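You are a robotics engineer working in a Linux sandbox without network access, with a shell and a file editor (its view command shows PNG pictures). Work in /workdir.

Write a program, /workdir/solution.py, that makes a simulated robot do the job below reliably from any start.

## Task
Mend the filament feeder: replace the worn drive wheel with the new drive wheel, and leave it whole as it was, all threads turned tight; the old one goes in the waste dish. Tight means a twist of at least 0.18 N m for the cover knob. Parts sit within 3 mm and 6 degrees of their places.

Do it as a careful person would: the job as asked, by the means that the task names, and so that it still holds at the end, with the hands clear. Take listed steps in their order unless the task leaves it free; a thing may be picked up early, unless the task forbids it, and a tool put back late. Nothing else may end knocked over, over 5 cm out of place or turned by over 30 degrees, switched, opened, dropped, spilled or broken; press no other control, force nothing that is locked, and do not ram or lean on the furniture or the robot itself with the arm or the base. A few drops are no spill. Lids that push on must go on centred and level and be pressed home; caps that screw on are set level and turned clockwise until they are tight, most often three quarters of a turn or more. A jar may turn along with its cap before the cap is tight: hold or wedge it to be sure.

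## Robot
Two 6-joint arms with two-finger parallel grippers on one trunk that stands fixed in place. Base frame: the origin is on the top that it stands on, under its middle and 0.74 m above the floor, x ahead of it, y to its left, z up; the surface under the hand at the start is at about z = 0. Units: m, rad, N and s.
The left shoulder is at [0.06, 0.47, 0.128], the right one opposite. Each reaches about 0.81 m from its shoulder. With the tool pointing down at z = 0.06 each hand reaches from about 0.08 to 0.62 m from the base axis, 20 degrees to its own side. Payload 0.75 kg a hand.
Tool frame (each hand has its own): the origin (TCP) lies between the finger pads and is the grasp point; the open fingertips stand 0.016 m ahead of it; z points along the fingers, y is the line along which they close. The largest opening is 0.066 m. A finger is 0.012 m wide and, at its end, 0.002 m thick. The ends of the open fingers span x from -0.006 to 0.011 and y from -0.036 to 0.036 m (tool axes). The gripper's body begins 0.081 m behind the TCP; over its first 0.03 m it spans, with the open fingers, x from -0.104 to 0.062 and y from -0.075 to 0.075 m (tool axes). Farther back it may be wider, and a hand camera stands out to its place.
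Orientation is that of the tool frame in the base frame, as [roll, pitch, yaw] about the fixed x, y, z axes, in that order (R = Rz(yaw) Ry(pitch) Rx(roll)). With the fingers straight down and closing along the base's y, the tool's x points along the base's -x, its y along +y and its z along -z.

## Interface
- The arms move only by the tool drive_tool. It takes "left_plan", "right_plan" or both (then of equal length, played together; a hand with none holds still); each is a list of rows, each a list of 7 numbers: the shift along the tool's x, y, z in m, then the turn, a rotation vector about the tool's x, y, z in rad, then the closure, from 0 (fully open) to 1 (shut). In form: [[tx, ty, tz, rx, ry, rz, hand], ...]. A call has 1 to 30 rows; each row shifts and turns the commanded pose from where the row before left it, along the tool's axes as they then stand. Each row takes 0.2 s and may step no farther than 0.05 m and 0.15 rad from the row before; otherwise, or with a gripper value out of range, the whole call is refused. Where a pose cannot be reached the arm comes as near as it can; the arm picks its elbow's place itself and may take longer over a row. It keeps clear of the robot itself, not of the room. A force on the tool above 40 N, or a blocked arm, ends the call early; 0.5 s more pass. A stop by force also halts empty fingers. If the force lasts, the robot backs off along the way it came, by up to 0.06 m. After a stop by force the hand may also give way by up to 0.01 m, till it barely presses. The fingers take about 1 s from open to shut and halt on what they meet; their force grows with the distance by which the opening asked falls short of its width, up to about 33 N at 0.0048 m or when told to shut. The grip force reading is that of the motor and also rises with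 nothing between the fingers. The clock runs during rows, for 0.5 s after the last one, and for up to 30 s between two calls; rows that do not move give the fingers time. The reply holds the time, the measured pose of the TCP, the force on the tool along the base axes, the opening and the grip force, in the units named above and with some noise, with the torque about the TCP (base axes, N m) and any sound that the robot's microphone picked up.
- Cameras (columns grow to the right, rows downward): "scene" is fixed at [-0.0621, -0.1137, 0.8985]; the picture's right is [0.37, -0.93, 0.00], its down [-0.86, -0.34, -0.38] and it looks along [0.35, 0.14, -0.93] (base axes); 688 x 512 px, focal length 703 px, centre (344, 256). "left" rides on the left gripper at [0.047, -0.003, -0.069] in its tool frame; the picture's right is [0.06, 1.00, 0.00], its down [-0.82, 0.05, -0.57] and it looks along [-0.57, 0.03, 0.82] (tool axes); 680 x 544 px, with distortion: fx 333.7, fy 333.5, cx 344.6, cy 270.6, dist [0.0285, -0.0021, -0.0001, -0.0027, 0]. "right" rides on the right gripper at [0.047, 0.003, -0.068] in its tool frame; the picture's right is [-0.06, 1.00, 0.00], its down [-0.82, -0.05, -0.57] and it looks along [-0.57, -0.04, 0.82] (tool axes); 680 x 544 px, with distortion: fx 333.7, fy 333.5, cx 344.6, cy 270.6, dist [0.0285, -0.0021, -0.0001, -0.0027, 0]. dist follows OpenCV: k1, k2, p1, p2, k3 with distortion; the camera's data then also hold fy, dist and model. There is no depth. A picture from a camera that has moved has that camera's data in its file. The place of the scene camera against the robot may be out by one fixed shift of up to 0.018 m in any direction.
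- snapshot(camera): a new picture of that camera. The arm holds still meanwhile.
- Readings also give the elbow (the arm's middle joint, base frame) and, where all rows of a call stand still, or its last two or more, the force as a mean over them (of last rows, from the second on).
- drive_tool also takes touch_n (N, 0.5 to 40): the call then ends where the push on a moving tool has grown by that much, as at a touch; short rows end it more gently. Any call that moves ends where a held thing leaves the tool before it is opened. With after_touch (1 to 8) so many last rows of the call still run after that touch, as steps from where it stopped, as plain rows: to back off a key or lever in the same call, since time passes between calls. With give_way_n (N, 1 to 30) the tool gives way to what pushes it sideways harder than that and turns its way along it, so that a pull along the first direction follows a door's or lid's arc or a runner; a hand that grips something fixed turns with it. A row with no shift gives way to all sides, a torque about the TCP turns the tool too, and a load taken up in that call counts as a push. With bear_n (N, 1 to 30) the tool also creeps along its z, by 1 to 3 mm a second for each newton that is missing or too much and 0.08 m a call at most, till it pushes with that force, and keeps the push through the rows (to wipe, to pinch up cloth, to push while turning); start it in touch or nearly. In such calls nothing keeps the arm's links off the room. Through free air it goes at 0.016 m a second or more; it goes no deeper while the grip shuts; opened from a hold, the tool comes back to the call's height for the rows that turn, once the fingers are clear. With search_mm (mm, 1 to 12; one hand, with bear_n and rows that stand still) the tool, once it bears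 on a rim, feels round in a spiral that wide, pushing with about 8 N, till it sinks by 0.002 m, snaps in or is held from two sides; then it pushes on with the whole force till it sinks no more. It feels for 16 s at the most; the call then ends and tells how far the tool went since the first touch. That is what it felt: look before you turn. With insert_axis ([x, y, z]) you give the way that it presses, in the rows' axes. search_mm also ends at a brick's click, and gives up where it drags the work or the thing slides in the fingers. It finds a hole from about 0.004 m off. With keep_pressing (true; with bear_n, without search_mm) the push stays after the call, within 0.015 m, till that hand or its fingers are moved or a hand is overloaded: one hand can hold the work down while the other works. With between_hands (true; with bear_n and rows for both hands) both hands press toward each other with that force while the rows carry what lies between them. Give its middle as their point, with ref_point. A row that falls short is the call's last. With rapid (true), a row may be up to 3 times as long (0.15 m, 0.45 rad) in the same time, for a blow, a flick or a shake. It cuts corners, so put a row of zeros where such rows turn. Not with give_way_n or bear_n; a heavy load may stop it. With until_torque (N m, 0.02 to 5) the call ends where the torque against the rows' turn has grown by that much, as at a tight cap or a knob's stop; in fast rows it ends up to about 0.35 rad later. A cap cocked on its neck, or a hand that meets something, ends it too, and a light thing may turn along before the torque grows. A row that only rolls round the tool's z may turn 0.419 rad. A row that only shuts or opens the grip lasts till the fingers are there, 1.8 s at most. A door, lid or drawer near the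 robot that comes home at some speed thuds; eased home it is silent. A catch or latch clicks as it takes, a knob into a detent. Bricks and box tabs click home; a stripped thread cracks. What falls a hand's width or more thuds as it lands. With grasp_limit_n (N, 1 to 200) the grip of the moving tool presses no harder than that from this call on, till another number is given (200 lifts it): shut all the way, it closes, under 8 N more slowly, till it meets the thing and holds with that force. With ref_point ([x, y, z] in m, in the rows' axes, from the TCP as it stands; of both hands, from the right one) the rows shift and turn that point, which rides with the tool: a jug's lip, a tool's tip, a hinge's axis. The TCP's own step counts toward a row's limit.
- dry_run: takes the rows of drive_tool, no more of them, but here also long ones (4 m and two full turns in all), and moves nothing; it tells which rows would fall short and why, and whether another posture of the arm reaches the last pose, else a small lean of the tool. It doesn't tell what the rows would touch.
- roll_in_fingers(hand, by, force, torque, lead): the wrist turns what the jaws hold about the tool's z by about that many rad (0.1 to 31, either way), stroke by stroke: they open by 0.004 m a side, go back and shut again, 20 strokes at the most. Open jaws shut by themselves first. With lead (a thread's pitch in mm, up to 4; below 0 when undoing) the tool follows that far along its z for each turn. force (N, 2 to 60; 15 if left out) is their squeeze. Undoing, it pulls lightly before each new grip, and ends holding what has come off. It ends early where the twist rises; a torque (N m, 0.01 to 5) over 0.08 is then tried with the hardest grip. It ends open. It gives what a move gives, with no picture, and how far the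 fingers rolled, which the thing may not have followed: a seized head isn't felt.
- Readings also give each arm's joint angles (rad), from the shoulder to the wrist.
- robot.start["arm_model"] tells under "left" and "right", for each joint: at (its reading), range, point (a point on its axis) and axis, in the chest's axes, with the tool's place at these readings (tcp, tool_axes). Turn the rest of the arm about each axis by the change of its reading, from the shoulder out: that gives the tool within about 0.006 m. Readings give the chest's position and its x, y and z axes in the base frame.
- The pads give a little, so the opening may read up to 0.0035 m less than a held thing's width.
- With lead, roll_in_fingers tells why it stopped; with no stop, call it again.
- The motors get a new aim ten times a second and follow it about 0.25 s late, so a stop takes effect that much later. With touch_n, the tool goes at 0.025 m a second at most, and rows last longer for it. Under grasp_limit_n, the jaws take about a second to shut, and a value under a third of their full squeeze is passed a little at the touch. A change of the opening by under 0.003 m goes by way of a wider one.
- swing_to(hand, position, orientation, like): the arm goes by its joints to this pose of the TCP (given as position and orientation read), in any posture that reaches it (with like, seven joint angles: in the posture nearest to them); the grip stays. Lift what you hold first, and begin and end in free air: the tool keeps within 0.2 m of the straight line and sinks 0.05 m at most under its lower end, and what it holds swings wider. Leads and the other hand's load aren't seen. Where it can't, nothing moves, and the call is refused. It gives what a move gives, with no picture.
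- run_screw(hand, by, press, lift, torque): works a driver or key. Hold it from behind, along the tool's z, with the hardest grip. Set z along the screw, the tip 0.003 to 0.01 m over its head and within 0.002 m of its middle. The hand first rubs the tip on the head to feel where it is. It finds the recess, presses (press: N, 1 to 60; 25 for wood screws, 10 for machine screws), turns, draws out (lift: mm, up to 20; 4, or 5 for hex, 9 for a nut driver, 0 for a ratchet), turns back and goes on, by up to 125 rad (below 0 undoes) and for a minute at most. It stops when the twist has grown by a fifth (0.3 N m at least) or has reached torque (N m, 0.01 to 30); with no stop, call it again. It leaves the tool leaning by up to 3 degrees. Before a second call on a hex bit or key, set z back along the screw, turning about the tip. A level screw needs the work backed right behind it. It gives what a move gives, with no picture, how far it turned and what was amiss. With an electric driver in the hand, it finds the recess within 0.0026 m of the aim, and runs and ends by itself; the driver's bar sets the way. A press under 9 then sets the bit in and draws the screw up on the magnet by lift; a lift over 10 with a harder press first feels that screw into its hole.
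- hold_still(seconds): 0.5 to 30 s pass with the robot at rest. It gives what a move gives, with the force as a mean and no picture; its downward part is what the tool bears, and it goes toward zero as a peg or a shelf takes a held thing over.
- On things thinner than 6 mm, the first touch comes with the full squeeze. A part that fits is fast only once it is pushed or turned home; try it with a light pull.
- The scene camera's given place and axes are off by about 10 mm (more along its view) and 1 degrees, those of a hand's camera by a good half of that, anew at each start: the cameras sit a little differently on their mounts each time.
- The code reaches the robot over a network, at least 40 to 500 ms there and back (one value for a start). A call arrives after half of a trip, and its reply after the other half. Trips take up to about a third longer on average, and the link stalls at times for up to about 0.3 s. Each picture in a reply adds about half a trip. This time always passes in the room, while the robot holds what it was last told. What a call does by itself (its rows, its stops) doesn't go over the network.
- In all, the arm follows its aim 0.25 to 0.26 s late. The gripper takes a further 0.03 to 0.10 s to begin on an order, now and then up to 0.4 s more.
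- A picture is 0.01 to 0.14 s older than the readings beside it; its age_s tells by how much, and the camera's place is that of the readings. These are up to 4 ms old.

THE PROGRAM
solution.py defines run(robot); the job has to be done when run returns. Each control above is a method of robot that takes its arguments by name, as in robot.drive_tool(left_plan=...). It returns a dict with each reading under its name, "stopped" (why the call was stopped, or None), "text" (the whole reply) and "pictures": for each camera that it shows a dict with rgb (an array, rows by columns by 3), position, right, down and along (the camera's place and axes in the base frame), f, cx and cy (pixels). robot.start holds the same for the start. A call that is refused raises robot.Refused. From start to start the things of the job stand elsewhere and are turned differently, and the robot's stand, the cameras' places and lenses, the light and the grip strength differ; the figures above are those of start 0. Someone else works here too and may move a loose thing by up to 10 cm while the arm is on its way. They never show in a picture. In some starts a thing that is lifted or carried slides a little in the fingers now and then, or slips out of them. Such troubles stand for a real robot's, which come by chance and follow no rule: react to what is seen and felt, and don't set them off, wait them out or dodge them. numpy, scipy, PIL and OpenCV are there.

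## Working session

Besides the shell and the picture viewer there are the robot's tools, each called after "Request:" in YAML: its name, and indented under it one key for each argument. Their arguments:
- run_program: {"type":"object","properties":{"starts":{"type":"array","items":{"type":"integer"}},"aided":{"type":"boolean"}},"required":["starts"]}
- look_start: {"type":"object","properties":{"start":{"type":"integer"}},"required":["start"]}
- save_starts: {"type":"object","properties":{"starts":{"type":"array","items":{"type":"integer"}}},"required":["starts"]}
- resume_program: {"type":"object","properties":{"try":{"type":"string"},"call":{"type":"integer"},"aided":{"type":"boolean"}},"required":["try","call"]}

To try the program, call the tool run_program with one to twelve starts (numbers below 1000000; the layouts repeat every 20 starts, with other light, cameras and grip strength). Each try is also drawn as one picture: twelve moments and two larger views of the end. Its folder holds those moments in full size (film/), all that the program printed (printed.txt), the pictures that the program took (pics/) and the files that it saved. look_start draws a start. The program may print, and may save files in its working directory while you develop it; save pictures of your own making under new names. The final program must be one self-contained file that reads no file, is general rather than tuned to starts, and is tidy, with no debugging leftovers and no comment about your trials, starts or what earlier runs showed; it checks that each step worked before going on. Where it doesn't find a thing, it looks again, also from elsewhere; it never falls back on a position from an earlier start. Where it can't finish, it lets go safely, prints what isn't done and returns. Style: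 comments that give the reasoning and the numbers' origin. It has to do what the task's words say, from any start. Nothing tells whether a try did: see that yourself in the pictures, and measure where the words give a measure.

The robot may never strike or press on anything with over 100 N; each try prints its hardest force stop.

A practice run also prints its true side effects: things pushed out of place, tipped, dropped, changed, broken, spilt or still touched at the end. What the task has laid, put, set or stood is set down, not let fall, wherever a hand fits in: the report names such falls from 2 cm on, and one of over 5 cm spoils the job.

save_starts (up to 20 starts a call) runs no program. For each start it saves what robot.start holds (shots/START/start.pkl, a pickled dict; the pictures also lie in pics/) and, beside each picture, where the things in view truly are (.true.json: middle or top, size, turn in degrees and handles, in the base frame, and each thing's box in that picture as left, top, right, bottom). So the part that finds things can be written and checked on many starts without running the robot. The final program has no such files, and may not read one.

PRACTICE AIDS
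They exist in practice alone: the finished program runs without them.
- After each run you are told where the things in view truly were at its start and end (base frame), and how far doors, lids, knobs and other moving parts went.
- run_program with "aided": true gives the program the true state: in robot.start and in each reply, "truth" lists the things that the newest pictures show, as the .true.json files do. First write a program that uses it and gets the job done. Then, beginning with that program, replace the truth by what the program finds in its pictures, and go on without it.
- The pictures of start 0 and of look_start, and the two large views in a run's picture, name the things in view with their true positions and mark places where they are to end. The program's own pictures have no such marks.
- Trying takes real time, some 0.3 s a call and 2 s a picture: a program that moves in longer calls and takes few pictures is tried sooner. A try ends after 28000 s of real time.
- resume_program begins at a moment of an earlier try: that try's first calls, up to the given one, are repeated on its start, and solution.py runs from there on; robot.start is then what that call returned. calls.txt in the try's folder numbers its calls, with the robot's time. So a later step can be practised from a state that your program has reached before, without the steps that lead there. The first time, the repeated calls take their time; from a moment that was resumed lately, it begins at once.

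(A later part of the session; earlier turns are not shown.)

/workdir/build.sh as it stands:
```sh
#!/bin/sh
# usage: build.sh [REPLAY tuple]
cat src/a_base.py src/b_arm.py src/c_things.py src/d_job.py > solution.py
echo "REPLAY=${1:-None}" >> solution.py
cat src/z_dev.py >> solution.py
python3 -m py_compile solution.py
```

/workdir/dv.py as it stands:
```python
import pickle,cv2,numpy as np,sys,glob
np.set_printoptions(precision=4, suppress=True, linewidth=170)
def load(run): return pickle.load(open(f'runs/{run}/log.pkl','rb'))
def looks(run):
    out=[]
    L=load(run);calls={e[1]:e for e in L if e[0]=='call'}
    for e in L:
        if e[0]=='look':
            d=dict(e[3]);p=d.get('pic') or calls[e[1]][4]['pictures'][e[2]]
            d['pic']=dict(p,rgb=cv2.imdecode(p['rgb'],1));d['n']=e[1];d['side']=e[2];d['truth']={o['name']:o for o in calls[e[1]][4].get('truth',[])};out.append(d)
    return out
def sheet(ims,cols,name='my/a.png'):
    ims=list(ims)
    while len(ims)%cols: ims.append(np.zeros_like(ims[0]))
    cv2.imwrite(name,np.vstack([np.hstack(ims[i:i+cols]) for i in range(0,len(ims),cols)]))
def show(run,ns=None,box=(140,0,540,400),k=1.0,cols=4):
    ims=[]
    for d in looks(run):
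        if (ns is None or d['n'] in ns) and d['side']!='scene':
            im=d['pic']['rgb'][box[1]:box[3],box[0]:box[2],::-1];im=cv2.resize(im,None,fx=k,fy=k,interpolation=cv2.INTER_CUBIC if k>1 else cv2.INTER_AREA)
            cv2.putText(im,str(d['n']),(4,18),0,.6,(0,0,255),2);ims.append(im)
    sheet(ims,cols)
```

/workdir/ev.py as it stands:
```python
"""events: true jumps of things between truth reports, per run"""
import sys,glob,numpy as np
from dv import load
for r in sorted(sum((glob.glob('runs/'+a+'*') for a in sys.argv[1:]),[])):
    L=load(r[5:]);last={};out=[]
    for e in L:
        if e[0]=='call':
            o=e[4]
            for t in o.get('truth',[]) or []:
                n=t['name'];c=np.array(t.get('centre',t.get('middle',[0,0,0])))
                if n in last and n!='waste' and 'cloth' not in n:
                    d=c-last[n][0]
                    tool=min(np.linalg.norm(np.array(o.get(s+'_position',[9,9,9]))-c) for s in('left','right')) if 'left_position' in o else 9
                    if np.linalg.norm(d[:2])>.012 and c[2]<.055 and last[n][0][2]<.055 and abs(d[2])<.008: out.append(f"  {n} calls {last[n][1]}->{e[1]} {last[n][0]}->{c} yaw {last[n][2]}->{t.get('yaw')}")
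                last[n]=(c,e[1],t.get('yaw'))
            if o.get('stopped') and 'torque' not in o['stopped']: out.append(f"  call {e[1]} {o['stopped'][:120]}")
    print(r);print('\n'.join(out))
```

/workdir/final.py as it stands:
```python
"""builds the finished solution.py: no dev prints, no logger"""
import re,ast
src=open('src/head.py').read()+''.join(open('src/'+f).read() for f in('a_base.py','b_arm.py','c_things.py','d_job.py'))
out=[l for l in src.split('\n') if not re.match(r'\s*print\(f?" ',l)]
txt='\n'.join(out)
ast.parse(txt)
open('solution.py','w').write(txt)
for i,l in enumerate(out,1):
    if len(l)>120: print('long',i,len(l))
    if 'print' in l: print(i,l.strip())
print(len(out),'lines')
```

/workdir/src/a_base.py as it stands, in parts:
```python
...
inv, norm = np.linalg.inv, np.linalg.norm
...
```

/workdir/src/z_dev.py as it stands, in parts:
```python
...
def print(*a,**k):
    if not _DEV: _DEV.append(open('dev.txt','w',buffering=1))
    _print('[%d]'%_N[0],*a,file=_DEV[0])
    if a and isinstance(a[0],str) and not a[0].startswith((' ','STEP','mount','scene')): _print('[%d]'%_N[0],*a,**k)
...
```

```bash
cd /workdir; for r in runs/053_*; do echo $r; grep -h "pulled\|Trouble" $r/dev.txt | cut -c1-130; grep -h "seated knob" $r/dev.txt | tail -7 | sed -E 's/.*\[ *[-0-9.]+ +[-0-9.]+ +([-0-9.]+) *\] \[.*/\1/' | tr '\n' ' '; echo; done; ./build.sh "('052_start762',242)"
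```

```text
runs/053_start744
[91]   pulled [ 0.    0.5   0.3   4.09  0.26 -1.99] 0.0251 [0.3, 0.1, -12.8]
[93] Trouble: the knob does not come off.
[156]   pulled [ 0.5  -0.2   4.8   1.14 -1.68 -0.97] 0.0252 [-0.6, 1.8, -4.8]
[158]   pulled [-0.1   0.5   9.7  -4.37 -0.38 -2.  ] 0.0252 [0.8, -1.3, -5.0]
[160]   pulled [-0.2   0.6  19.8  -0.68 -0.48 -3.99] 0.0252 [-0.8, 0.9, -6.0]
4.05 4.65 5.15 5.77 6.12 6.17 5.83 
runs/053_start765
[97]   pulled [-0.1   1.4   0.6   6.21  1.51 -9.06] 0.0251 [-1.4, 5.5, -9.3]
[99]   pulled [-0.3   1.2   6.6   9.38  5.7  -1.1 ] 0.0251 [-1.2, 7.8, -17.2]
[101] Trouble: the knob does not come off.
[178]   pulled [-0.5  -0.9   3.4   0.61 -3.08 -0.01] 0.0257 [0.6, -0.2, -6.4]
[180]   pulled [ 0.1   0.1  10.9   0.6  -3.11 -0.01] 0.0257 [0.9, 2.5, -5.5]
[182]   pulled [-0.6  -0.3  20.3  -0.86 -0.45 -0.03] 0.0257 [0.6, -0.1, -6.7]
4.55 4.85 5.48 5.43 5.65 5.7 5.76 
runs/053_start768
[142]   pulled [ 0.1  -2.    1.   -9.11  2.42  0.08] 0.0251 [-1.4, -6.3, -12.2]
[144] Trouble: the knob does not come off.
[234]   pulled [-0.2   0.1   3.4   4.7  -2.13 -1.03] 0.0256 [1.1, 3.1, -5.1]
[236]   pulled [-0.3  -0.3  11.4  -0.25 -0.99  0.  ] 0.0256 [-0.4, -1.2, -6.1]
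[238]   pulled [-0.2   0.1  20.7  -4.9  -1.08 -0.97] 0.0256 [0.2, 0.3, -6.3]
5.25 5.66 5.97 6.06 6.1 6.08 6.09 
runs/053_start773
[92]   pulled [-0.6  -1.2   0.4  -6.02  3.85 -8.95] 0.0253 [-1.1, -0.1, -8.7]
[94]   pulled [-1.8  -0.9   5.7  -7.52 12.45 -0.12] 0.0252 [-6.2, -6.4, -17.6]
[96] Trouble: the knob does not come off.
[153]   pulled [ 0.2   0.    4.2  -2.79  0.45  0.06] 0.0253 [-1.2, -3.8, -5.5]
[155]   pulled [ 0.2   0.2   9.3   1.18 -1.62 -0.  ] 0.0253 [-1.1, -1.2, -5.6]
[157]   pulled [ 0.1   0.   20.2  -1.61 -1.17  0.06] 0.0253 [-0.3, 0.1, -5.8]
4.44 4.32 4.84 5.39 5.71 5.77 5.73 
runs/053_start777
[101]   pulled [-0.5  -1.3   1.7  -9.87  1.47  1.73] 0.0252 [-2.2, -5.9, -13.6]
[103] Trouble: the knob does not come off.
[158]   pulled [ 0.    0.3   4.   -4.66  2.04  1.99] 0.0252 [-0.2, -0.1, -7.2]
[160]   pulled [ 0.2   0.9  10.8   3.5  -1.62  3.  ] 0.0252 [-0.5, 1.1, -5.6]
[162]   pulled [-0.6  -0.9  21.3   1.72 -0.81  3.  ] 0.0252 [1.1, 0.8, -6.2]
3.96 4.02 4.53 5.01 5.37 5.46 5.38 
runs/053_start779
[103]   pulled [-0.4  -0.3  -0.3  -2.24  5.19 -0.07] 0.0258 [-11.5, -16.9, 1.3]
[105]   pulled [  0.1    0.1   -0.2  -16.17  13.97  -0.06] 0.0258 [-11.9, -17.6, -4.2]
[108] Trouble: the knob does not come off.
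[169]   pulled [-1.1  -0.4   4.3  -0.97  4.79 -5.03] 0.0258 [-11.8, -15.9, -4.5]
[171]   pulled [ 0.   -0.7  10.5  -5.35  0.24 -5.95] 0.0258 [-10.5, -15.4, -3.6]
[173]   pulled [-1.1   0.3  20.2   3.51  2.75  0.93] 0.0258 [-10.3, -14.6, -4.4]
4.61 5.1 5.56 6.1 6.45 6.4 6.45 
```

Request:
resume_program:
  try: "052_start762"
  call: 242
  aided: true

```text
start 762: the program ran to its end; ended at 898 s after 268 calls; force stops 0; side effects: none; picture: runs/054_start762/film.png
truly, at the start (base frame, m): filament feeder middle [0.209, -0.031, 0.05], turned 59.0 degrees; new drive wheel middle [0.064, 0.184, 0.008], turned 18.0 degrees; feeder cover middle [0.21, -0.031, 0.082], turned 59.0 degrees; cover knob middle [0.226, -0.042, 0.092], turned 59.0 degrees; worn drive wheel middle [0.209, -0.031, 0.068], turned 59.0 degrees; waste top [0.192, -0.23, 0.004], turned 87.0 degrees; waste dish middle [0.192, -0.23, 0.011], turned 87.0 degrees; spares dish middle [0.213, 0.242, 0.007], turned 97.0 degrees
truly, at the end (base frame, m): filament feeder middle [0.218, -0.033, 0.05], turned 62.0 degrees; new drive wheel middle [0.218, -0.033, 0.068], turned 74.0 degrees; feeder cover middle [0.219, -0.033, 0.082], turned -118.0 degrees; cover knob middle [0.236, -0.042, 0.092], turned -167.0 degrees; worn drive wheel middle [0.194, -0.228, 0.012], turned -89.0 degrees; waste top [0.192, -0.23, 0.004], turned 87.0 degrees; spares dish middle [0.213, 0.242, 0.007], turned 97.0 degrees; waste dish middle [0.192, -0.23, 0.011], turned 87.0 degrees
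[299] Trouble: the right arm stopped: stopped in row 7 (right hand): the held thing left the tool; the commanded pose is now the measured one.
[510] Done.
```

```bash
cd /workdir; grep -v '^\[[0-9]*\]    try' runs/054_start762/dev.txt | cut -c1-170 | awk -F'[][]' '$2>=283 && $2<=330'; python3 ev.py 054_start762; echo; grep -v '^\[[0-9]*\]    try' runs/052_start688/dev.txt | cut -c1-170 | awk -F'[][]' '$2>=223 && $2<=243 || $2>=272 && $2<=295 || $2>=328 && $2<=410'; python3 ev.py 052_start688
```

```text
[283]   feeder False 0.85 [-0.34  0.05 -0.23  0.01  0.01 -0.24]
[283]   seated new wheel 0.95 [-0.16  0.47  2.27] [0.19 0.31] 0.2
[283] STEP cover on the table
[288]   sight cover 1.00 [-2.3  -1.27  0.81  0.18  0.81 -0.22]
[292]   sight cover 1.00 [ 1.9   1.15 -0.23 -0.72  0.1   0.28]
[294]   sight cover 0.99 [-0.28  0.48 -0.2  -0.72  0.27  0.07]
[296]   sight cover 0.99 [ 0.27  0.24  0.06 -0.62  0.25  0.02]
[297]   grasp miss [0. 0.] [-0.96 -0.77 -1.15 -0.25  0.5   0.  ]
[298]   width 0.051
[298] STEP cover in the hand
[299]    > stopped in row 7 (right hand): the held thing left the tool; the commanded pose is now the measured one
[299] Trouble: the right arm stopped: stopped in row 7 (right hand): the held thing left the tool; the commanded pose is now the measured one.
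[300] STEP cover astray
[303]   sight cover 0.08 [ 12.96 -12.79   0.     0.     0.     3.47]
[303]   sight cover 0.08 [ 12.96 -12.79   0.     0.     0.     3.47]
[305]   sight cover 1.00 [  34.02  -88.14   -0.25   -0.61   -0.71 -175.3 ]
[309]   sight cover 0.99 [ 1.71  3.14 -0.92  0.62  0.66  0.27]
[311]   sight cover 0.99 [ 0.22 -0.02 -0.13  0.5   0.76  0.02]
[313]   sight cover 0.99 [0.02 0.27 0.22 0.53 0.77 0.03]
[314]   grasp miss [0. 0.] [ 0.67 -0.03  0.85  0.19 -0.16  0.1 ]
[315]   width 0.051
[315] STEP cover in the hand
[318]   in hand cover 0.97 [-0.27 -0.15  0.3   1.14  0.16  0.4 ]
[318]   feeder True 0.78 [ 1.11 -0.78 -0.73 -0.71  0.6  -0.21]
[321]   in hand cover 0.96 [-0.01  0.    0.02 -0.11  0.04 -0.01]
[321]   feeder False 0.84 [-1.18 -0.26  0.71  0.01 -0.02  0.65]
[321]   offset [ 2.07 -1.01 49.85] [-0.07 -0.33] -0.6
[323]   in hand cover 0.95 [ 0.    0.01 -0.   -0.03  0.02 -0.01]
[323]   feeder False 0.88 [-0.17 -0.13  0.31  0.03 -0.05  0.05]
[323]   offset [ 1.75  0.18 40.47] [-0.22 -0.42] -0.4
[325]   in hand cover 0.95 [ 0.   -0.    0.   -0.05  0.01 -0.01]
[325]   feeder False 0.84 [ 0.34  0.46  0.32  0.02 -0.04  0.  ]
[325]   offset [ 0.6  -1.02 28.6 ] [0.07 0.22] -0.1
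[327]   in hand cover 0.95 [-0.   -0.    0.   -0.01  0.    0.  ]
[327]   feeder False 0.84 [-0.19 -0.23 -0.48  0.04 -0.02  0.07]
[327]   offset [-0.98 -0.26 28.01] [0.58 0.28] 0.1
[329]   in hand cover 0.96 [ 0.    0.    0.    0.02 -0.   -0.  ]
[329]   feeder False 0.84 [-0.14  0.15 -0.11  0.03 -0.02 -0.01]
[329]   offset [ 1.02  0.44 25.6 ] [0.69 0.3 ] 0.1
runs/054_start762
  feeder cover calls 298->299 [ 0.33  -0.252  0.004]->[ 0.365 -0.336  0.004] yaw 59.0->64.0
  call 299 stopped in row 7 (right hand): the held thing left the tool; the commanded pose is now the measured one

[223]   spot [ 0.2  -0.14  0.  ] room 0.035424394243853054 bare 1.0
[223] RIM 21 [ 0.16 -0.35  0.  ] [-0.06 -0.07  0.  ]
[228]    > right hand out of reach, approached as far as the arm can: row 4 (row 4: the arm would meet the robot's body; short by 0.008 m and 0.0 rad)
[229]   in hand cover 0.91 [ 5.38  0.07  5.75 -0.82 39.24  0.08]
[229]   red 0.0
[230]    > right hand out of reach, approached as far as the arm can: row 1 (row 1: the arm would meet the robot's body; short by 0.002 m and 0.122 rad)
[234]    > right hand out of reach, approached as far as the arm can: row 1 (row 1: the arm would meet the robot's body; short by 0.006 m and 0.017 rad)
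[235]    > right hand out of reach, approached as far as the arm can: row 1 (row 1: the arm would meet the robot's body; short by 0.006 m and 0.017 rad)
[235]   set down [ 0.16 -0.35  0.03] 8.3
[238]   sight cover 0.34 [ -9.04   3.63 -16.6    0.54  -0.04  -1.51]
[238]   sight cover 0.00 False
[238] Trouble: the cover is not where it was.
[238] STEP worn wheel on its seat
[274]   sight worn wheel 1.00 [ 1.13 -0.1  -0.2  -0.17  0.25 -0.44]
[274] STEP new wheel on the table
[278]   sight new wheel 1.00 [ 5.4   6.87 -1.05  0.09  0.11 77.82]
[282]   sight new wheel 0.99 [-0.88 -0.49  0.87 -0.01  0.08  0.83]
[284]   sight new wheel 0.99 [-0.43  0.9  -0.67  0.09 -0.1  -0.4 ]
[286]   sight new wheel 0.96 [-0.15  0.33 -0.52  0.1  -0.15 -0.4 ]
[287]   grasp miss [264.   0.] [ 0.85  0.34  0.11  0.19 -0.02 -0.41]
[288]   width 0.0167
[288] STEP new wheel in the hand
[289]    > stopped in row 7 (right hand): the held thing left the tool; the commanded pose is now the measured one
[289] Trouble: the right arm stopped: stopped in row 7 (right hand): the held thing left the tool; the commanded pose is now the measured one.
[290] STEP new wheel astray
[293]   sight new wheel 0.98 [ -88.15   14.99    1.42    0.     -0.   -100.26]
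[329]   feeder False 0.86 [-0.31 -0.54 -0.36 -0.01  0.06 -0.21]
[329]   seated new wheel 0.90 [-0.29 -0.51  2.17] [ 0.2  -0.05] 1.5
[329] STEP cover on the table
[333]   sight cover 0.72 [-14.02   7.13 -45.43   0.13   0.43   3.77]
[333]   sight cover 0.97 [-10.16   7.04 -28.02   2.62 -15.55   3.64]
[336]    > right hand out of reach, approached as far as the arm can: row 3 (row 3: the arm would meet the robot's body; short by 0.012 m and 0.0 rad)
[337]   sight cover 0.90 [ 1.08  4.8   2.11 -0.82 -0.69 -0.07]
[338]    > right hand out of reach, approached as far as the arm can: row 1 (row 1: the arm would meet the robot's body; short by 0.017 m and 0.0 rad)
[339]   sight cover 0.90 [ 0.13  0.17 -0.51  0.05 -0.09 -0.02]
[340]    > right hand out of reach, approached as far as the arm can: row 1 (row 1: the arm would meet the robot's body; short by 0.022 m and 0.0 rad)
[341]   sight cover 0.92 [ 0.01  0.06 -0.08  0.02 -0.01  0.01]
[342]    > right hand out of reach, approached as far as the arm can: row 1 (row 1: the arm would meet the robot's body; short by 0.023 m and 0.0 rad)
[342]   grasp miss [180.   0.] [-12.41  -7.68  68.57  -1.03   0.89   0.06]
[343] Trouble: the fingers missed the cover.
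[344] STEP cover on the table
[348]   sight cover 0.77 [-1.34 -4.38 -2.94 -2.6  15.76 -0.06]
[348]   sight cover 1.00 [-0.44 -3.88 -1.16  1.04  1.24  0.51]
[352]   sight cover 0.98 [ 0.09  7.52  1.45 -1.31  0.69 -0.5 ]
[354]   sight cover 0.96 [ 0.19 -0.07 -0.53 -0.    0.1   0.05]
[356]   sight cover 0.96 [-0.08  0.33 -0.06 -0.12 -0.21  0.19]
[357]   grasp miss [180.  30.] [ 0.39  0.41  0.44 -0.17  0.23 -0.19]
[358]   width 0.0513
[358] STEP cover in the hand
[359]   spot [ 0.2  -0.14  0.  ] room 0.04135543637193455 bare 1.0
[363]   in hand cover 0.95 [-0.23 -0.2  -0.09  0.66 -0.2   0.13]
[363]   red 0.0
[372]   set down [ 0.2  -0.14 -0.  ] 11.8
[375]   sight cover 1.00 [ 0.41 -0.58 -0.95  0.5   0.41 -0.63]
[375] STEP cover on the table
[378]   sight cover 0.89 [ 1.83 -1.49  1.27 -0.67 -0.08 -0.29]
[382]   sight cover 0.99 [-1.25  3.02  0.45 -0.12  0.52  0.4 ]
[384]   sight cover 0.98 [ 0.26  0.57 -0.19 -0.19  0.46  0.11]
[386]   sight cover 0.98 [-0.17  0.34  0.01 -0.29  0.54  0.07]
[387]   grasp miss [180.   0.] [-0.15 -0.11 -0.52  0.08  0.06 -0.05]
[388]   width 0.051
[388] STEP cover in the hand
[389]    > stopped in row 7 (right hand): the held thing left the tool; the commanded pose is now the measured one
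[389] Trouble: the right arm stopped: stopped in row 7 (right hand): the held thing left the tool; the commanded pose is now the measured one.
[390] STEP cover astray
[393]   sight cover 1.00 [-13.61  -6.13  -1.53   0.06  -0.31 -11.35]
[397]   sight cover 0.99 [-0.9   3.84  0.17 -0.11  0.34  0.55]
[399]   sight cover 0.98 [-0.17  0.35  0.08 -0.15  0.48 -0.01]
[401]   sight cover 0.98 [-0.24  0.   -0.28 -0.35  0.43 -0.01]
[402]   grasp miss [180.   0.] [-0.27  0.54 -0.01  0.28  0.12 -0.4 ]
[403]   width 0.051
[403] STEP cover in the hand
[406]   in hand cover 0.95 [ 0.11 -0.14  0.47  0.19  0.09 -0.1 ]
[406]   feeder True 0.84 [ 2.5  -6.56  0.95 -0.68  0.21 -0.57]
[406]   feeder wide 0.84 [ 2.5  -6.56  0.95 -0.68  0.21 -0.57]
runs/052_start688
  new drive wheel calls 288->289 [ 0.081 -0.213  0.008]->[-0.012 -0.193  0.008] yaw -144.0->-56.0
  call 289 stopped in row 7 (right hand): the held thing left the tool; the commanded pose is now the measured one
  feeder cover calls 388->389 [ 0.2   -0.139  0.004]->[ 0.186 -0.139  0.004] yaw 175.0->164.0
  call 389 stopped in row 7 (right hand): the held thing left the tool; the commanded pose is now the measured one
```

```bash
cd /workdir; cat flips.py ev.py; python3 - <<'EOF'
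import pickle
L=pickle.load(open('runs/054_start762/log.pkl','rb'))
for e in L:
    if e[0]=='call' and e[1] in(296,305):
        print([t for t in e[4]['truth'] if 'cover'in t['name'] and 'knob' not in t['name']] if isinstance(e[4]['truth'],list) else e[4]['truth'].keys())
EOF
```

```text
"""per run: moments where a thing's tilt class changes"""
import sys,glob,numpy as np
from dv import load
for r in sorted(sum((glob.glob('runs/'+a+'*') for a in sys.argv[1:]),[])):
    try: L=load(r[5:])
    except Exception as e: print(r,'no log');continue
    last={};out=[]
    for e in L:
        if e[0]!='call': continue
        for t in e[4].get('truth',[]) or []:
            n=t['name'];c=np.array(t.get('centre',[0,0,0]));ti=t.get('tilt',0)
            if n in last:
                c0,t0,k=last[n]
                if abs(ti-t0)>15 or (c0[2]-c[2]>0.012 and min(np.linalg.norm(np.array(e[4].get(s+'_position',[9,9,9]))-c) for s in('left','right'))>0.035): out.append(f"  {n} {k}->{e[1]} {c0}->{c} tilt {t0}->{ti}")
            last[n]=(c,ti,e[1])
    print(r);print('\n'.join(out))
    del L
"""events: true jumps of things between truth reports, per run"""
import sys,glob,numpy as np
from dv import load
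for r in sorted(sum((glob.glob('runs/'+a+'*') for a in sys.argv[1:]),[])):
    L=load(r[5:]);last={};out=[]
    for e in L:
        if e[0]=='call':
            o=e[4]
            for t in o.get('truth',[]) or []:
                n=t['name'];c=np.array(t.get('centre',t.get('middle',[0,0,0])))
                if n in last and n!='waste' and 'cloth' not in n:
                    d=c-last[n][0]
                    tool=min(np.linalg.norm(np.array(o.get(s+'_position',[9,9,9]))-c) for s in('left','right')) if 'left_position' in o else 9
                    if np.linalg.norm(d[:2])>.012 and c[2]<.055 and last[n][0][2]<.055 and abs(d[2])<.008: out.append(f"  {n} calls {last[n][1]}->{e[1]} {last[n][0]}->{c} yaw {last[n][2]}->{t.get('yaw')}")
                last[n]=(c,e[1],t.get('yaw'))
            if o.get('stopped') and 'torque' not in o['stopped']: out.append(f"  call {e[1]} {o['stopped'][:120]}")
    print(r);print('\n'.join(out))
[{'name': 'feeder cover', 'centre': [0.33, -0.253, 0.004], 'size': [0.08, 0.052, 0.008], 'yaw': 60.0, 'tilt': 0, 'foot_top_z': [0.0, 0.008]}]
[{'name': 'feeder cover', 'centre': [0.365, -0.336, 0.004], 'size': [0.08, 0.052, 0.008], 'yaw': 64.0, 'tilt': 180, 'foot_top_z': [0.0, 0.008]}]
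```

```bash
cd /workdir; cat > fl2.py <<'EOF'
"""every chance slip / outside move in aided logs: pose before and after"""
import sys,glob,os,numpy as np
from dv import load
from multiprocessing import Pool
def one(r):
    try: L=load(r[5:])
    except Exception: return []
    last={};out=[];slip=None
    for e in L:
        if e[0]!='call': continue
        o=e[4]
        if o.get('stopped') and 'left the tool' in o['stopped']: slip=(e[1],dict(last),{s:o[s+'_position'] for s in('left','right')})
        for t in o.get('truth',[]) or []:
            n=t['name']
            if 'centre' not in t or not any(k in n for k in('wheel','cover')):continue
            cur=(np.array(t['centre']),t['yaw'],t.get('tilt',0),e[1])
            if slip and n in slip[1]:
                b=slip[1].pop(n)
                if np.linalg.norm(b[0]-cur[0])>.004 or abs(b[2]-cur[2])>20: out.append(f"{r[5:]} slip@{slip[0]} {n} {b[0]}->{cur[0]} d={np.linalg.norm((b[0]-cur[0])[:2]):.3f} yaw {b[1]}->{cur[1]} tilt {b[2]}->{cur[2]}")
            elif n in last and cur[0][2]<.02 and last[n][0][2]<.02 and np.linalg.norm((cur[0]-last[n][0])[:2])>.012 and min(np.linalg.norm(np.array(o.get(s+'_position',[9,9,9]))-cur[0]) for s in('left','right'))>.03:
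                b=last[n];out.append(f"{r[5:]} moved@{e[1]} {n} d={np.linalg.norm((b[0]-cur[0])[:2]):.3f} yaw {b[1]}->{cur[1]} tilt {b[2]}->{cur[2]}")
            last[n]=cur
    return out or ['.'] if last else []
runs=[r for r in sorted(glob.glob('runs/*')) if os.path.exists(r+'/log.pkl') and int(r[5:8])>=15 and int(r[5:8]) not in(29,30,31,32,33,35,36,37,38,53)]
R=Pool(3).map(one,runs,1);print(sum(map(bool,R)),'aided logs')
for l in sorted((x for o in R for x in o if x!='.'),key=lambda l:(l.split()[1][:4],l.split()[2:4])):print(l)
EOF
time python3 fl2.py
```

```text
119 aided logs
027_start204 moved@282 cover knob d=0.067 yaw 39.0->39.0 tilt 0->0
027_start204 moved@284 cover knob d=0.028 yaw 39.0->33.0 tilt 0->0
027_start206 moved@317 cover knob d=0.062 yaw -134.0->-134.0 tilt 0->0
027_start206 moved@318 cover knob d=0.019 yaw -134.0->-134.0 tilt 0->0
027_start216 moved@291 cover knob d=0.036 yaw 5.0->7.0 tilt 0->2
027_start216 moved@292 cover knob d=0.022 yaw 7.0->9.0 tilt 2->0
027_start216 moved@293 cover knob d=0.014 yaw 9.0->8.0 tilt 0->0
047_start662 moved@313 cover knob d=0.064 yaw -20.0->-18.0 tilt 0->0
027_start208 moved@322 feeder cover d=0.049 yaw 55.0->55.0 tilt 0->0
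027_start208 moved@323 feeder cover d=0.034 yaw 55.0->55.0 tilt 0->0
034_start301 moved@265 feeder cover d=0.067 yaw -9.0->-9.0 tilt 0->0
034_start312 moved@254 feeder cover d=0.048 yaw 61.0->61.0 tilt 0->0
034_start312 moved@255 feeder cover d=0.043 yaw 61.0->61.0 tilt 0->0
027_start217 moved@252 new drive wheel d=0.051 yaw -20.0->-18.0 tilt 0->0
027_start217 moved@254 new drive wheel d=0.039 yaw -18.0->-16.0 tilt 0->0
034_start313 moved@276 new drive wheel d=0.031 yaw 117.0->118.0 tilt 0->0
034_start313 moved@277 new drive wheel d=0.027 yaw 118.0->118.0 tilt 0->0
034_start313 moved@278 new drive wheel d=0.033 yaw 118.0->115.0 tilt 0->0
034_start316 moved@252 new drive wheel d=0.038 yaw 158.0->-23.0 tilt 90->90
034_start316 moved@271 new drive wheel d=0.024 yaw -24.0->-19.0 tilt 90->180
044_start613 moved@204 new drive wheel d=0.071 yaw 152.0->147.0 tilt 0->0
044_start613 moved@206 new drive wheel d=0.024 yaw 147.0->145.0 tilt 0->0
045_start619 moved@282 new drive wheel d=0.057 yaw -146.0->-147.0 tilt 0->0
046_start699 moved@241 new drive wheel d=0.031 yaw -78.0->-78.0 tilt 0->0
047_start659 moved@229 new drive wheel d=0.049 yaw -78.0->-94.0 tilt 0->0
048_start657 moved@225 new drive wheel d=0.054 yaw 44.0->45.0 tilt 0->0
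048_start691 moved@262 new drive wheel d=0.036 yaw 54.0->55.0 tilt 0->1
048_start691 moved@263 new drive wheel d=0.020 yaw 55.0->62.0 tilt 1->1
048_start691 moved@264 new drive wheel d=0.028 yaw 62.0->73.0 tilt 1->0
052_start744 moved@126 new drive wheel d=0.125 yaw -180.0->127.0 tilt 0->0
052_start744 moved@129 new drive wheel d=0.052 yaw 128.0->59.0 tilt 0->1
052_start770 moved@219 new drive wheel d=0.045 yaw -22.0->-28.0 tilt 0->0
020_start113 slip@106 cover knob [ 0.424 -0.079  0.098]->[ 0.433 -0.073  0.098] d=0.011 yaw -109.0->-140.0 tilt 0->0
045_start659 slip@178 cover knob [ 0.39  -0.021  0.098]->[ 0.398 -0.01   0.098] d=0.014 yaw 56.0->42.0 tilt 0->0
052_start744 slip@130 cover knob [0.153 0.047 0.108]->[0.161 0.076 0.104] d=0.030 yaw 20.0->27.0 tilt 13->10
020_start107 slip@264 feeder cover [ 0.123 -0.127  0.004]->[ 0.117 -0.129  0.004] d=0.006 yaw 122.0->108.0 tilt 0->0
020_start113 slip@106 feeder cover [ 0.41  -0.092  0.082]->[ 0.417 -0.083  0.082] d=0.011 yaw 132.0->123.0 tilt 0->0
034_start303 slip@149 feeder cover [ 0.172 -0.009  0.093]->[ 0.171 -0.009  0.082] d=0.001 yaw 101.0->100.0 tilt 0->0
034_start313 slip@150 feeder cover [ 0.362 -0.09   0.098]->[ 0.358 -0.091  0.094] d=0.004 yaw 71.0->71.0 tilt 17->24
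045_start659 slip@178 feeder cover [ 0.406 -0.032  0.082]->[ 0.413 -0.022  0.082] d=0.012 yaw -124.0->-129.0 tilt 0->0
046_start651 slip@321 feeder cover [0.329 0.217 0.004]->[0.324 0.236 0.004] d=0.020 yaw -84.0->-94.0 tilt 0->0
048_start687 slip@270 feeder cover [ 0.133 -0.146  0.004]->[ 0.146 -0.168  0.004] d=0.026 yaw 122.0->-179.0 tilt 0->0
048_start687 slip@285 feeder cover [ 0.146 -0.169  0.004]->[ 0.154 -0.162  0.004] d=0.011 yaw -179.0->176.0 tilt 0->0
052_start688 slip@389 feeder cover [ 0.2   -0.139  0.004]->[ 0.186 -0.139  0.004] d=0.014 yaw 175.0->164.0 tilt 0->0
052_start744 slip@130 feeder cover [0.153 0.031 0.089]->[0.162 0.057 0.089] d=0.028 yaw -178.0->-172.0 tilt 13->10
054_start762 slip@299 feeder cover [ 0.33  -0.252  0.004]->[ 0.365 -0.336  0.004] d=0.091 yaw 59.0->64.0 tilt 0->180
034_start316 slip@224 new drive wheel [0.338 0.187 0.008]->[0.317 0.113 0.009] d=0.077 yaw 175.0->158.0 tilt 0->90
052_start688 slip@289 new drive wheel [ 0.081 -0.213  0.008]->[-0.012 -0.193  0.008] d=0.095 yaw -144.0->-56.0 tilt 0->180
052_start762 slip@241 new drive wheel [0.066 0.184 0.008]->[-0.125  0.196  0.008] d=0.191 yaw 18.0->10.0 tilt 0->0
020_start113 slip@106 worn drive wheel [ 0.409 -0.092  0.068]->[ 0.416 -0.084  0.068] d=0.011 yaw 133.0->124.0 tilt 0->0
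020_start113 slip@194 worn drive wheel [ 0.42  -0.084  0.076]->[ 0.42  -0.084  0.068] d=0.000 yaw 130.0->143.0 tilt 0->0
045_start659 slip@178 worn drive wheel [ 0.407 -0.032  0.068]->[ 0.414 -0.023  0.068] d=0.011 yaw -124.0->-129.0 tilt 0->0
052_start744 slip@130 worn drive wheel [0.286 0.456 0.102]->[0.159 0.055 0.075] d=0.421 yaw 168.0->-170.0 tilt 9->10
real	0m4.376s
user	0m3.683s
sys	0m3.283s
```

```bash
cd /workdir; cp -r src old/src_16; python3 final.py; python3 -m py_compile solution.py; python3 -m pyflakes solution.py 2>&1 | head; wc solution.py; awk 'length>120' solution.py; grep -n "print(\|open(" solution.py; diff old/solution_050.py solution.py | head -120; cp solution.py old/solution_055.py
```

```text
1723 print(f"Trouble: {trouble}.")
1746 print(f"Giving up: {trouble}.")
1748 print("Not done: " + "; ".join(job.undone()) + "." if job.undone() else "Done.")
1749 lines
python3.13: No module named pyflakes
 1748 10547 84060 solution.py
1723:                print(f"Trouble: {trouble}.")
1746:        print(f"Giving up: {trouble}.")
1748:    print("Not done: " + "; ".join(job.undone()) + "." if job.undone() else "Done.")
842c842,843
<         return frame(R, middle) @ shift(self.lead, 0, self.middle[2] - self.pinch[2] - TIP)
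---
>         along = np.cross(self.facing_up(pose)[:3, 2], across)
>         return frame(R, middle + self.lead * along) @ shift(z=self.middle[2] - self.pinch[2] - TIP)
848a850
> BACK = -0.22        # a wall may stand this far behind the trunk
876c878
<     """The least distance between the hand, at any of these poses, and these things."""
---
>     """The least distance between the hand, at any of these poses, and these things or the wall."""
878c880,881
<     return min(body.gap_to(apply(inv(T), points)) for T in poses for body in hand_shape(opening))
---
>     return min(min(body.gap_to(apply(inv(T), points)), apply(T, body.corners)[:, 0].min() - BACK)
>                for T in poses for body in hand_shape(opening))
955a959,965
>         def hub(T):
>             """A place ahead of the pole, or beside it, where the hand can turn all round; with this pose's heading."""
>             x, y = (0.23, 0.1) if T[0, 3] > 0.02 else (-0.04, 0.26)
>             place = x, np.sign(arm.shoulder[1]) * y, TRAVEL
>             wrist = np.clip(arm.wrist_at(T), -2.5, 2.5) + arm.bearing(place) - arm.bearing(T[:3, 3])
>             return hanging(place, arm.bearing(place) - np.clip(wrist, -WRIST, WRIST))
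> 
960,963c970
<             hub = (0.23, np.sign(arm.shoulder[1]) * 0.1, TRAVEL)    # the hand can turn all round there
<             wrists = [np.clip(arm.wrist_at(T), -2.5, 2.5) + arm.bearing(hub) - arm.bearing(T[:3, 3])
<                       for T in (arm.pose, goal)]
<             route = [hanging(hub, arm.bearing(hub) - np.clip(wrist, -WRIST, WRIST)) for wrist in wrists] + route
---
>             route = [hub(arm.pose), hub(goal)] + route
1022a1030,1031
>         if not self.held:       # behind the pole only the arm of that side can go
>             spots += [np.array([-0.04, y, 0]) for y in (-0.22, 0.22)]
1033,1034c1042,1043
<         x, y, _ = place = pose[:3, 3]
<         return x > -0.05 and abs(y) < 0.45 and np.hypot(x, y) > 0.065 and self.nearest_arm(place).span(place) < 0.7
---
>         x, y = place = pose[:2, 3]
>         return x > BACK + 0.07 and abs(y) < 0.45 and norm(place) > 0.065 and self.nearest_arm(place).span(place) < 0.7
1036c1045
<     def sight_dishes(self, view):
---
>     def sight_dishes(self, view, tolerance=1.0):
1038c1047
<             dish.pose = next(filter(self.at_hand, dish.candidates(view)), dish.pose)
---
>             dish.pose = next(filter(self.at_hand, dish.candidates(view, 0.0, tolerance)), dish.pose)
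1089c1098
<         self.sight_dishes(self.table)
---
>         self.sight_dishes(self.table, 8)    # if the picture's border cuts one off, a corner of it will do for now
1211,1212c1220,1223
<             # The arm's readings lean by up to 6 degrees, so what leans by less than twice that stands.
<             part.pose = upright(part.facing_up(T), part.size[2]) if tilt_of(T) < 0.2 else T
---
>             # The arm's readings lean by up to 6 degrees, so what leans by less than twice that stands,
>             # unless it is so long that one end is then 8 mm higher, as on a dish's rim.
>             stands = tilt_of(T) < min(0.2, 0.008 / part.size[0])
>             part.pose = upright(part.facing_up(T), part.size[2]) if stands else T
1226c1237
<         """Measure a loose part afresh near its last pose. One that leans may have settled or rolled a little."""
---
>         """Measure a loose part afresh near its last pose. It may have tipped, settled or rolled a little."""
1232c1243
<         if not (leans and self.sight(part, view, [(settled, span, LEANING)], LIKELY)):
---
>         if not self.sight(part, view, [(settled, span, LEANING)], LIKELY):
1341,1342c1352,1355
<             self.check_feeder()
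<             if rise > 0.008 and self.misplacement(part)[1] < before + 0.002:
---
>             laden = arm.upthrust < -11.5    # friction alone reads as up to 9 N, with the feeder's weight as 18
>             if not laden:
>                 self.check_feeder()
>             if laden or rise > 0.008 and self.misplacement(part)[1] < before + 0.002:
1412a1426
>             self.waste.pose = None
1578c1592,1595
<         """Undo the knob till a full turn, which is 1 mm on its thread, raises it no more; then lift it off."""
---
>         """Undo the knob till it rises no more, and lift it off.
> 
>         A turn and a half is 1.5 mm on its thread, and successive looks differ by up to 0.6 mm by themselves.
>         """
1580c1597
<         full_turn = int(np.ceil(1.9 * np.pi / (last - first)))
---
>         strokes = int(np.ceil(2.9 * np.pi / (last - first)))
1583,1584c1600,1601
<         while len(rises) < full_turn or self.rise < THREAD - 0.002 or sum(rises[-full_turn:]) > 0.0004:
<             if len(rises) > 12 * full_turn:
---
>         while len(rises) < strokes or self.rise < THREAD - 0.002 or sum(rises[-strokes:]) > 0.0007:
>             if len(rises) > 8 * strokes:
```

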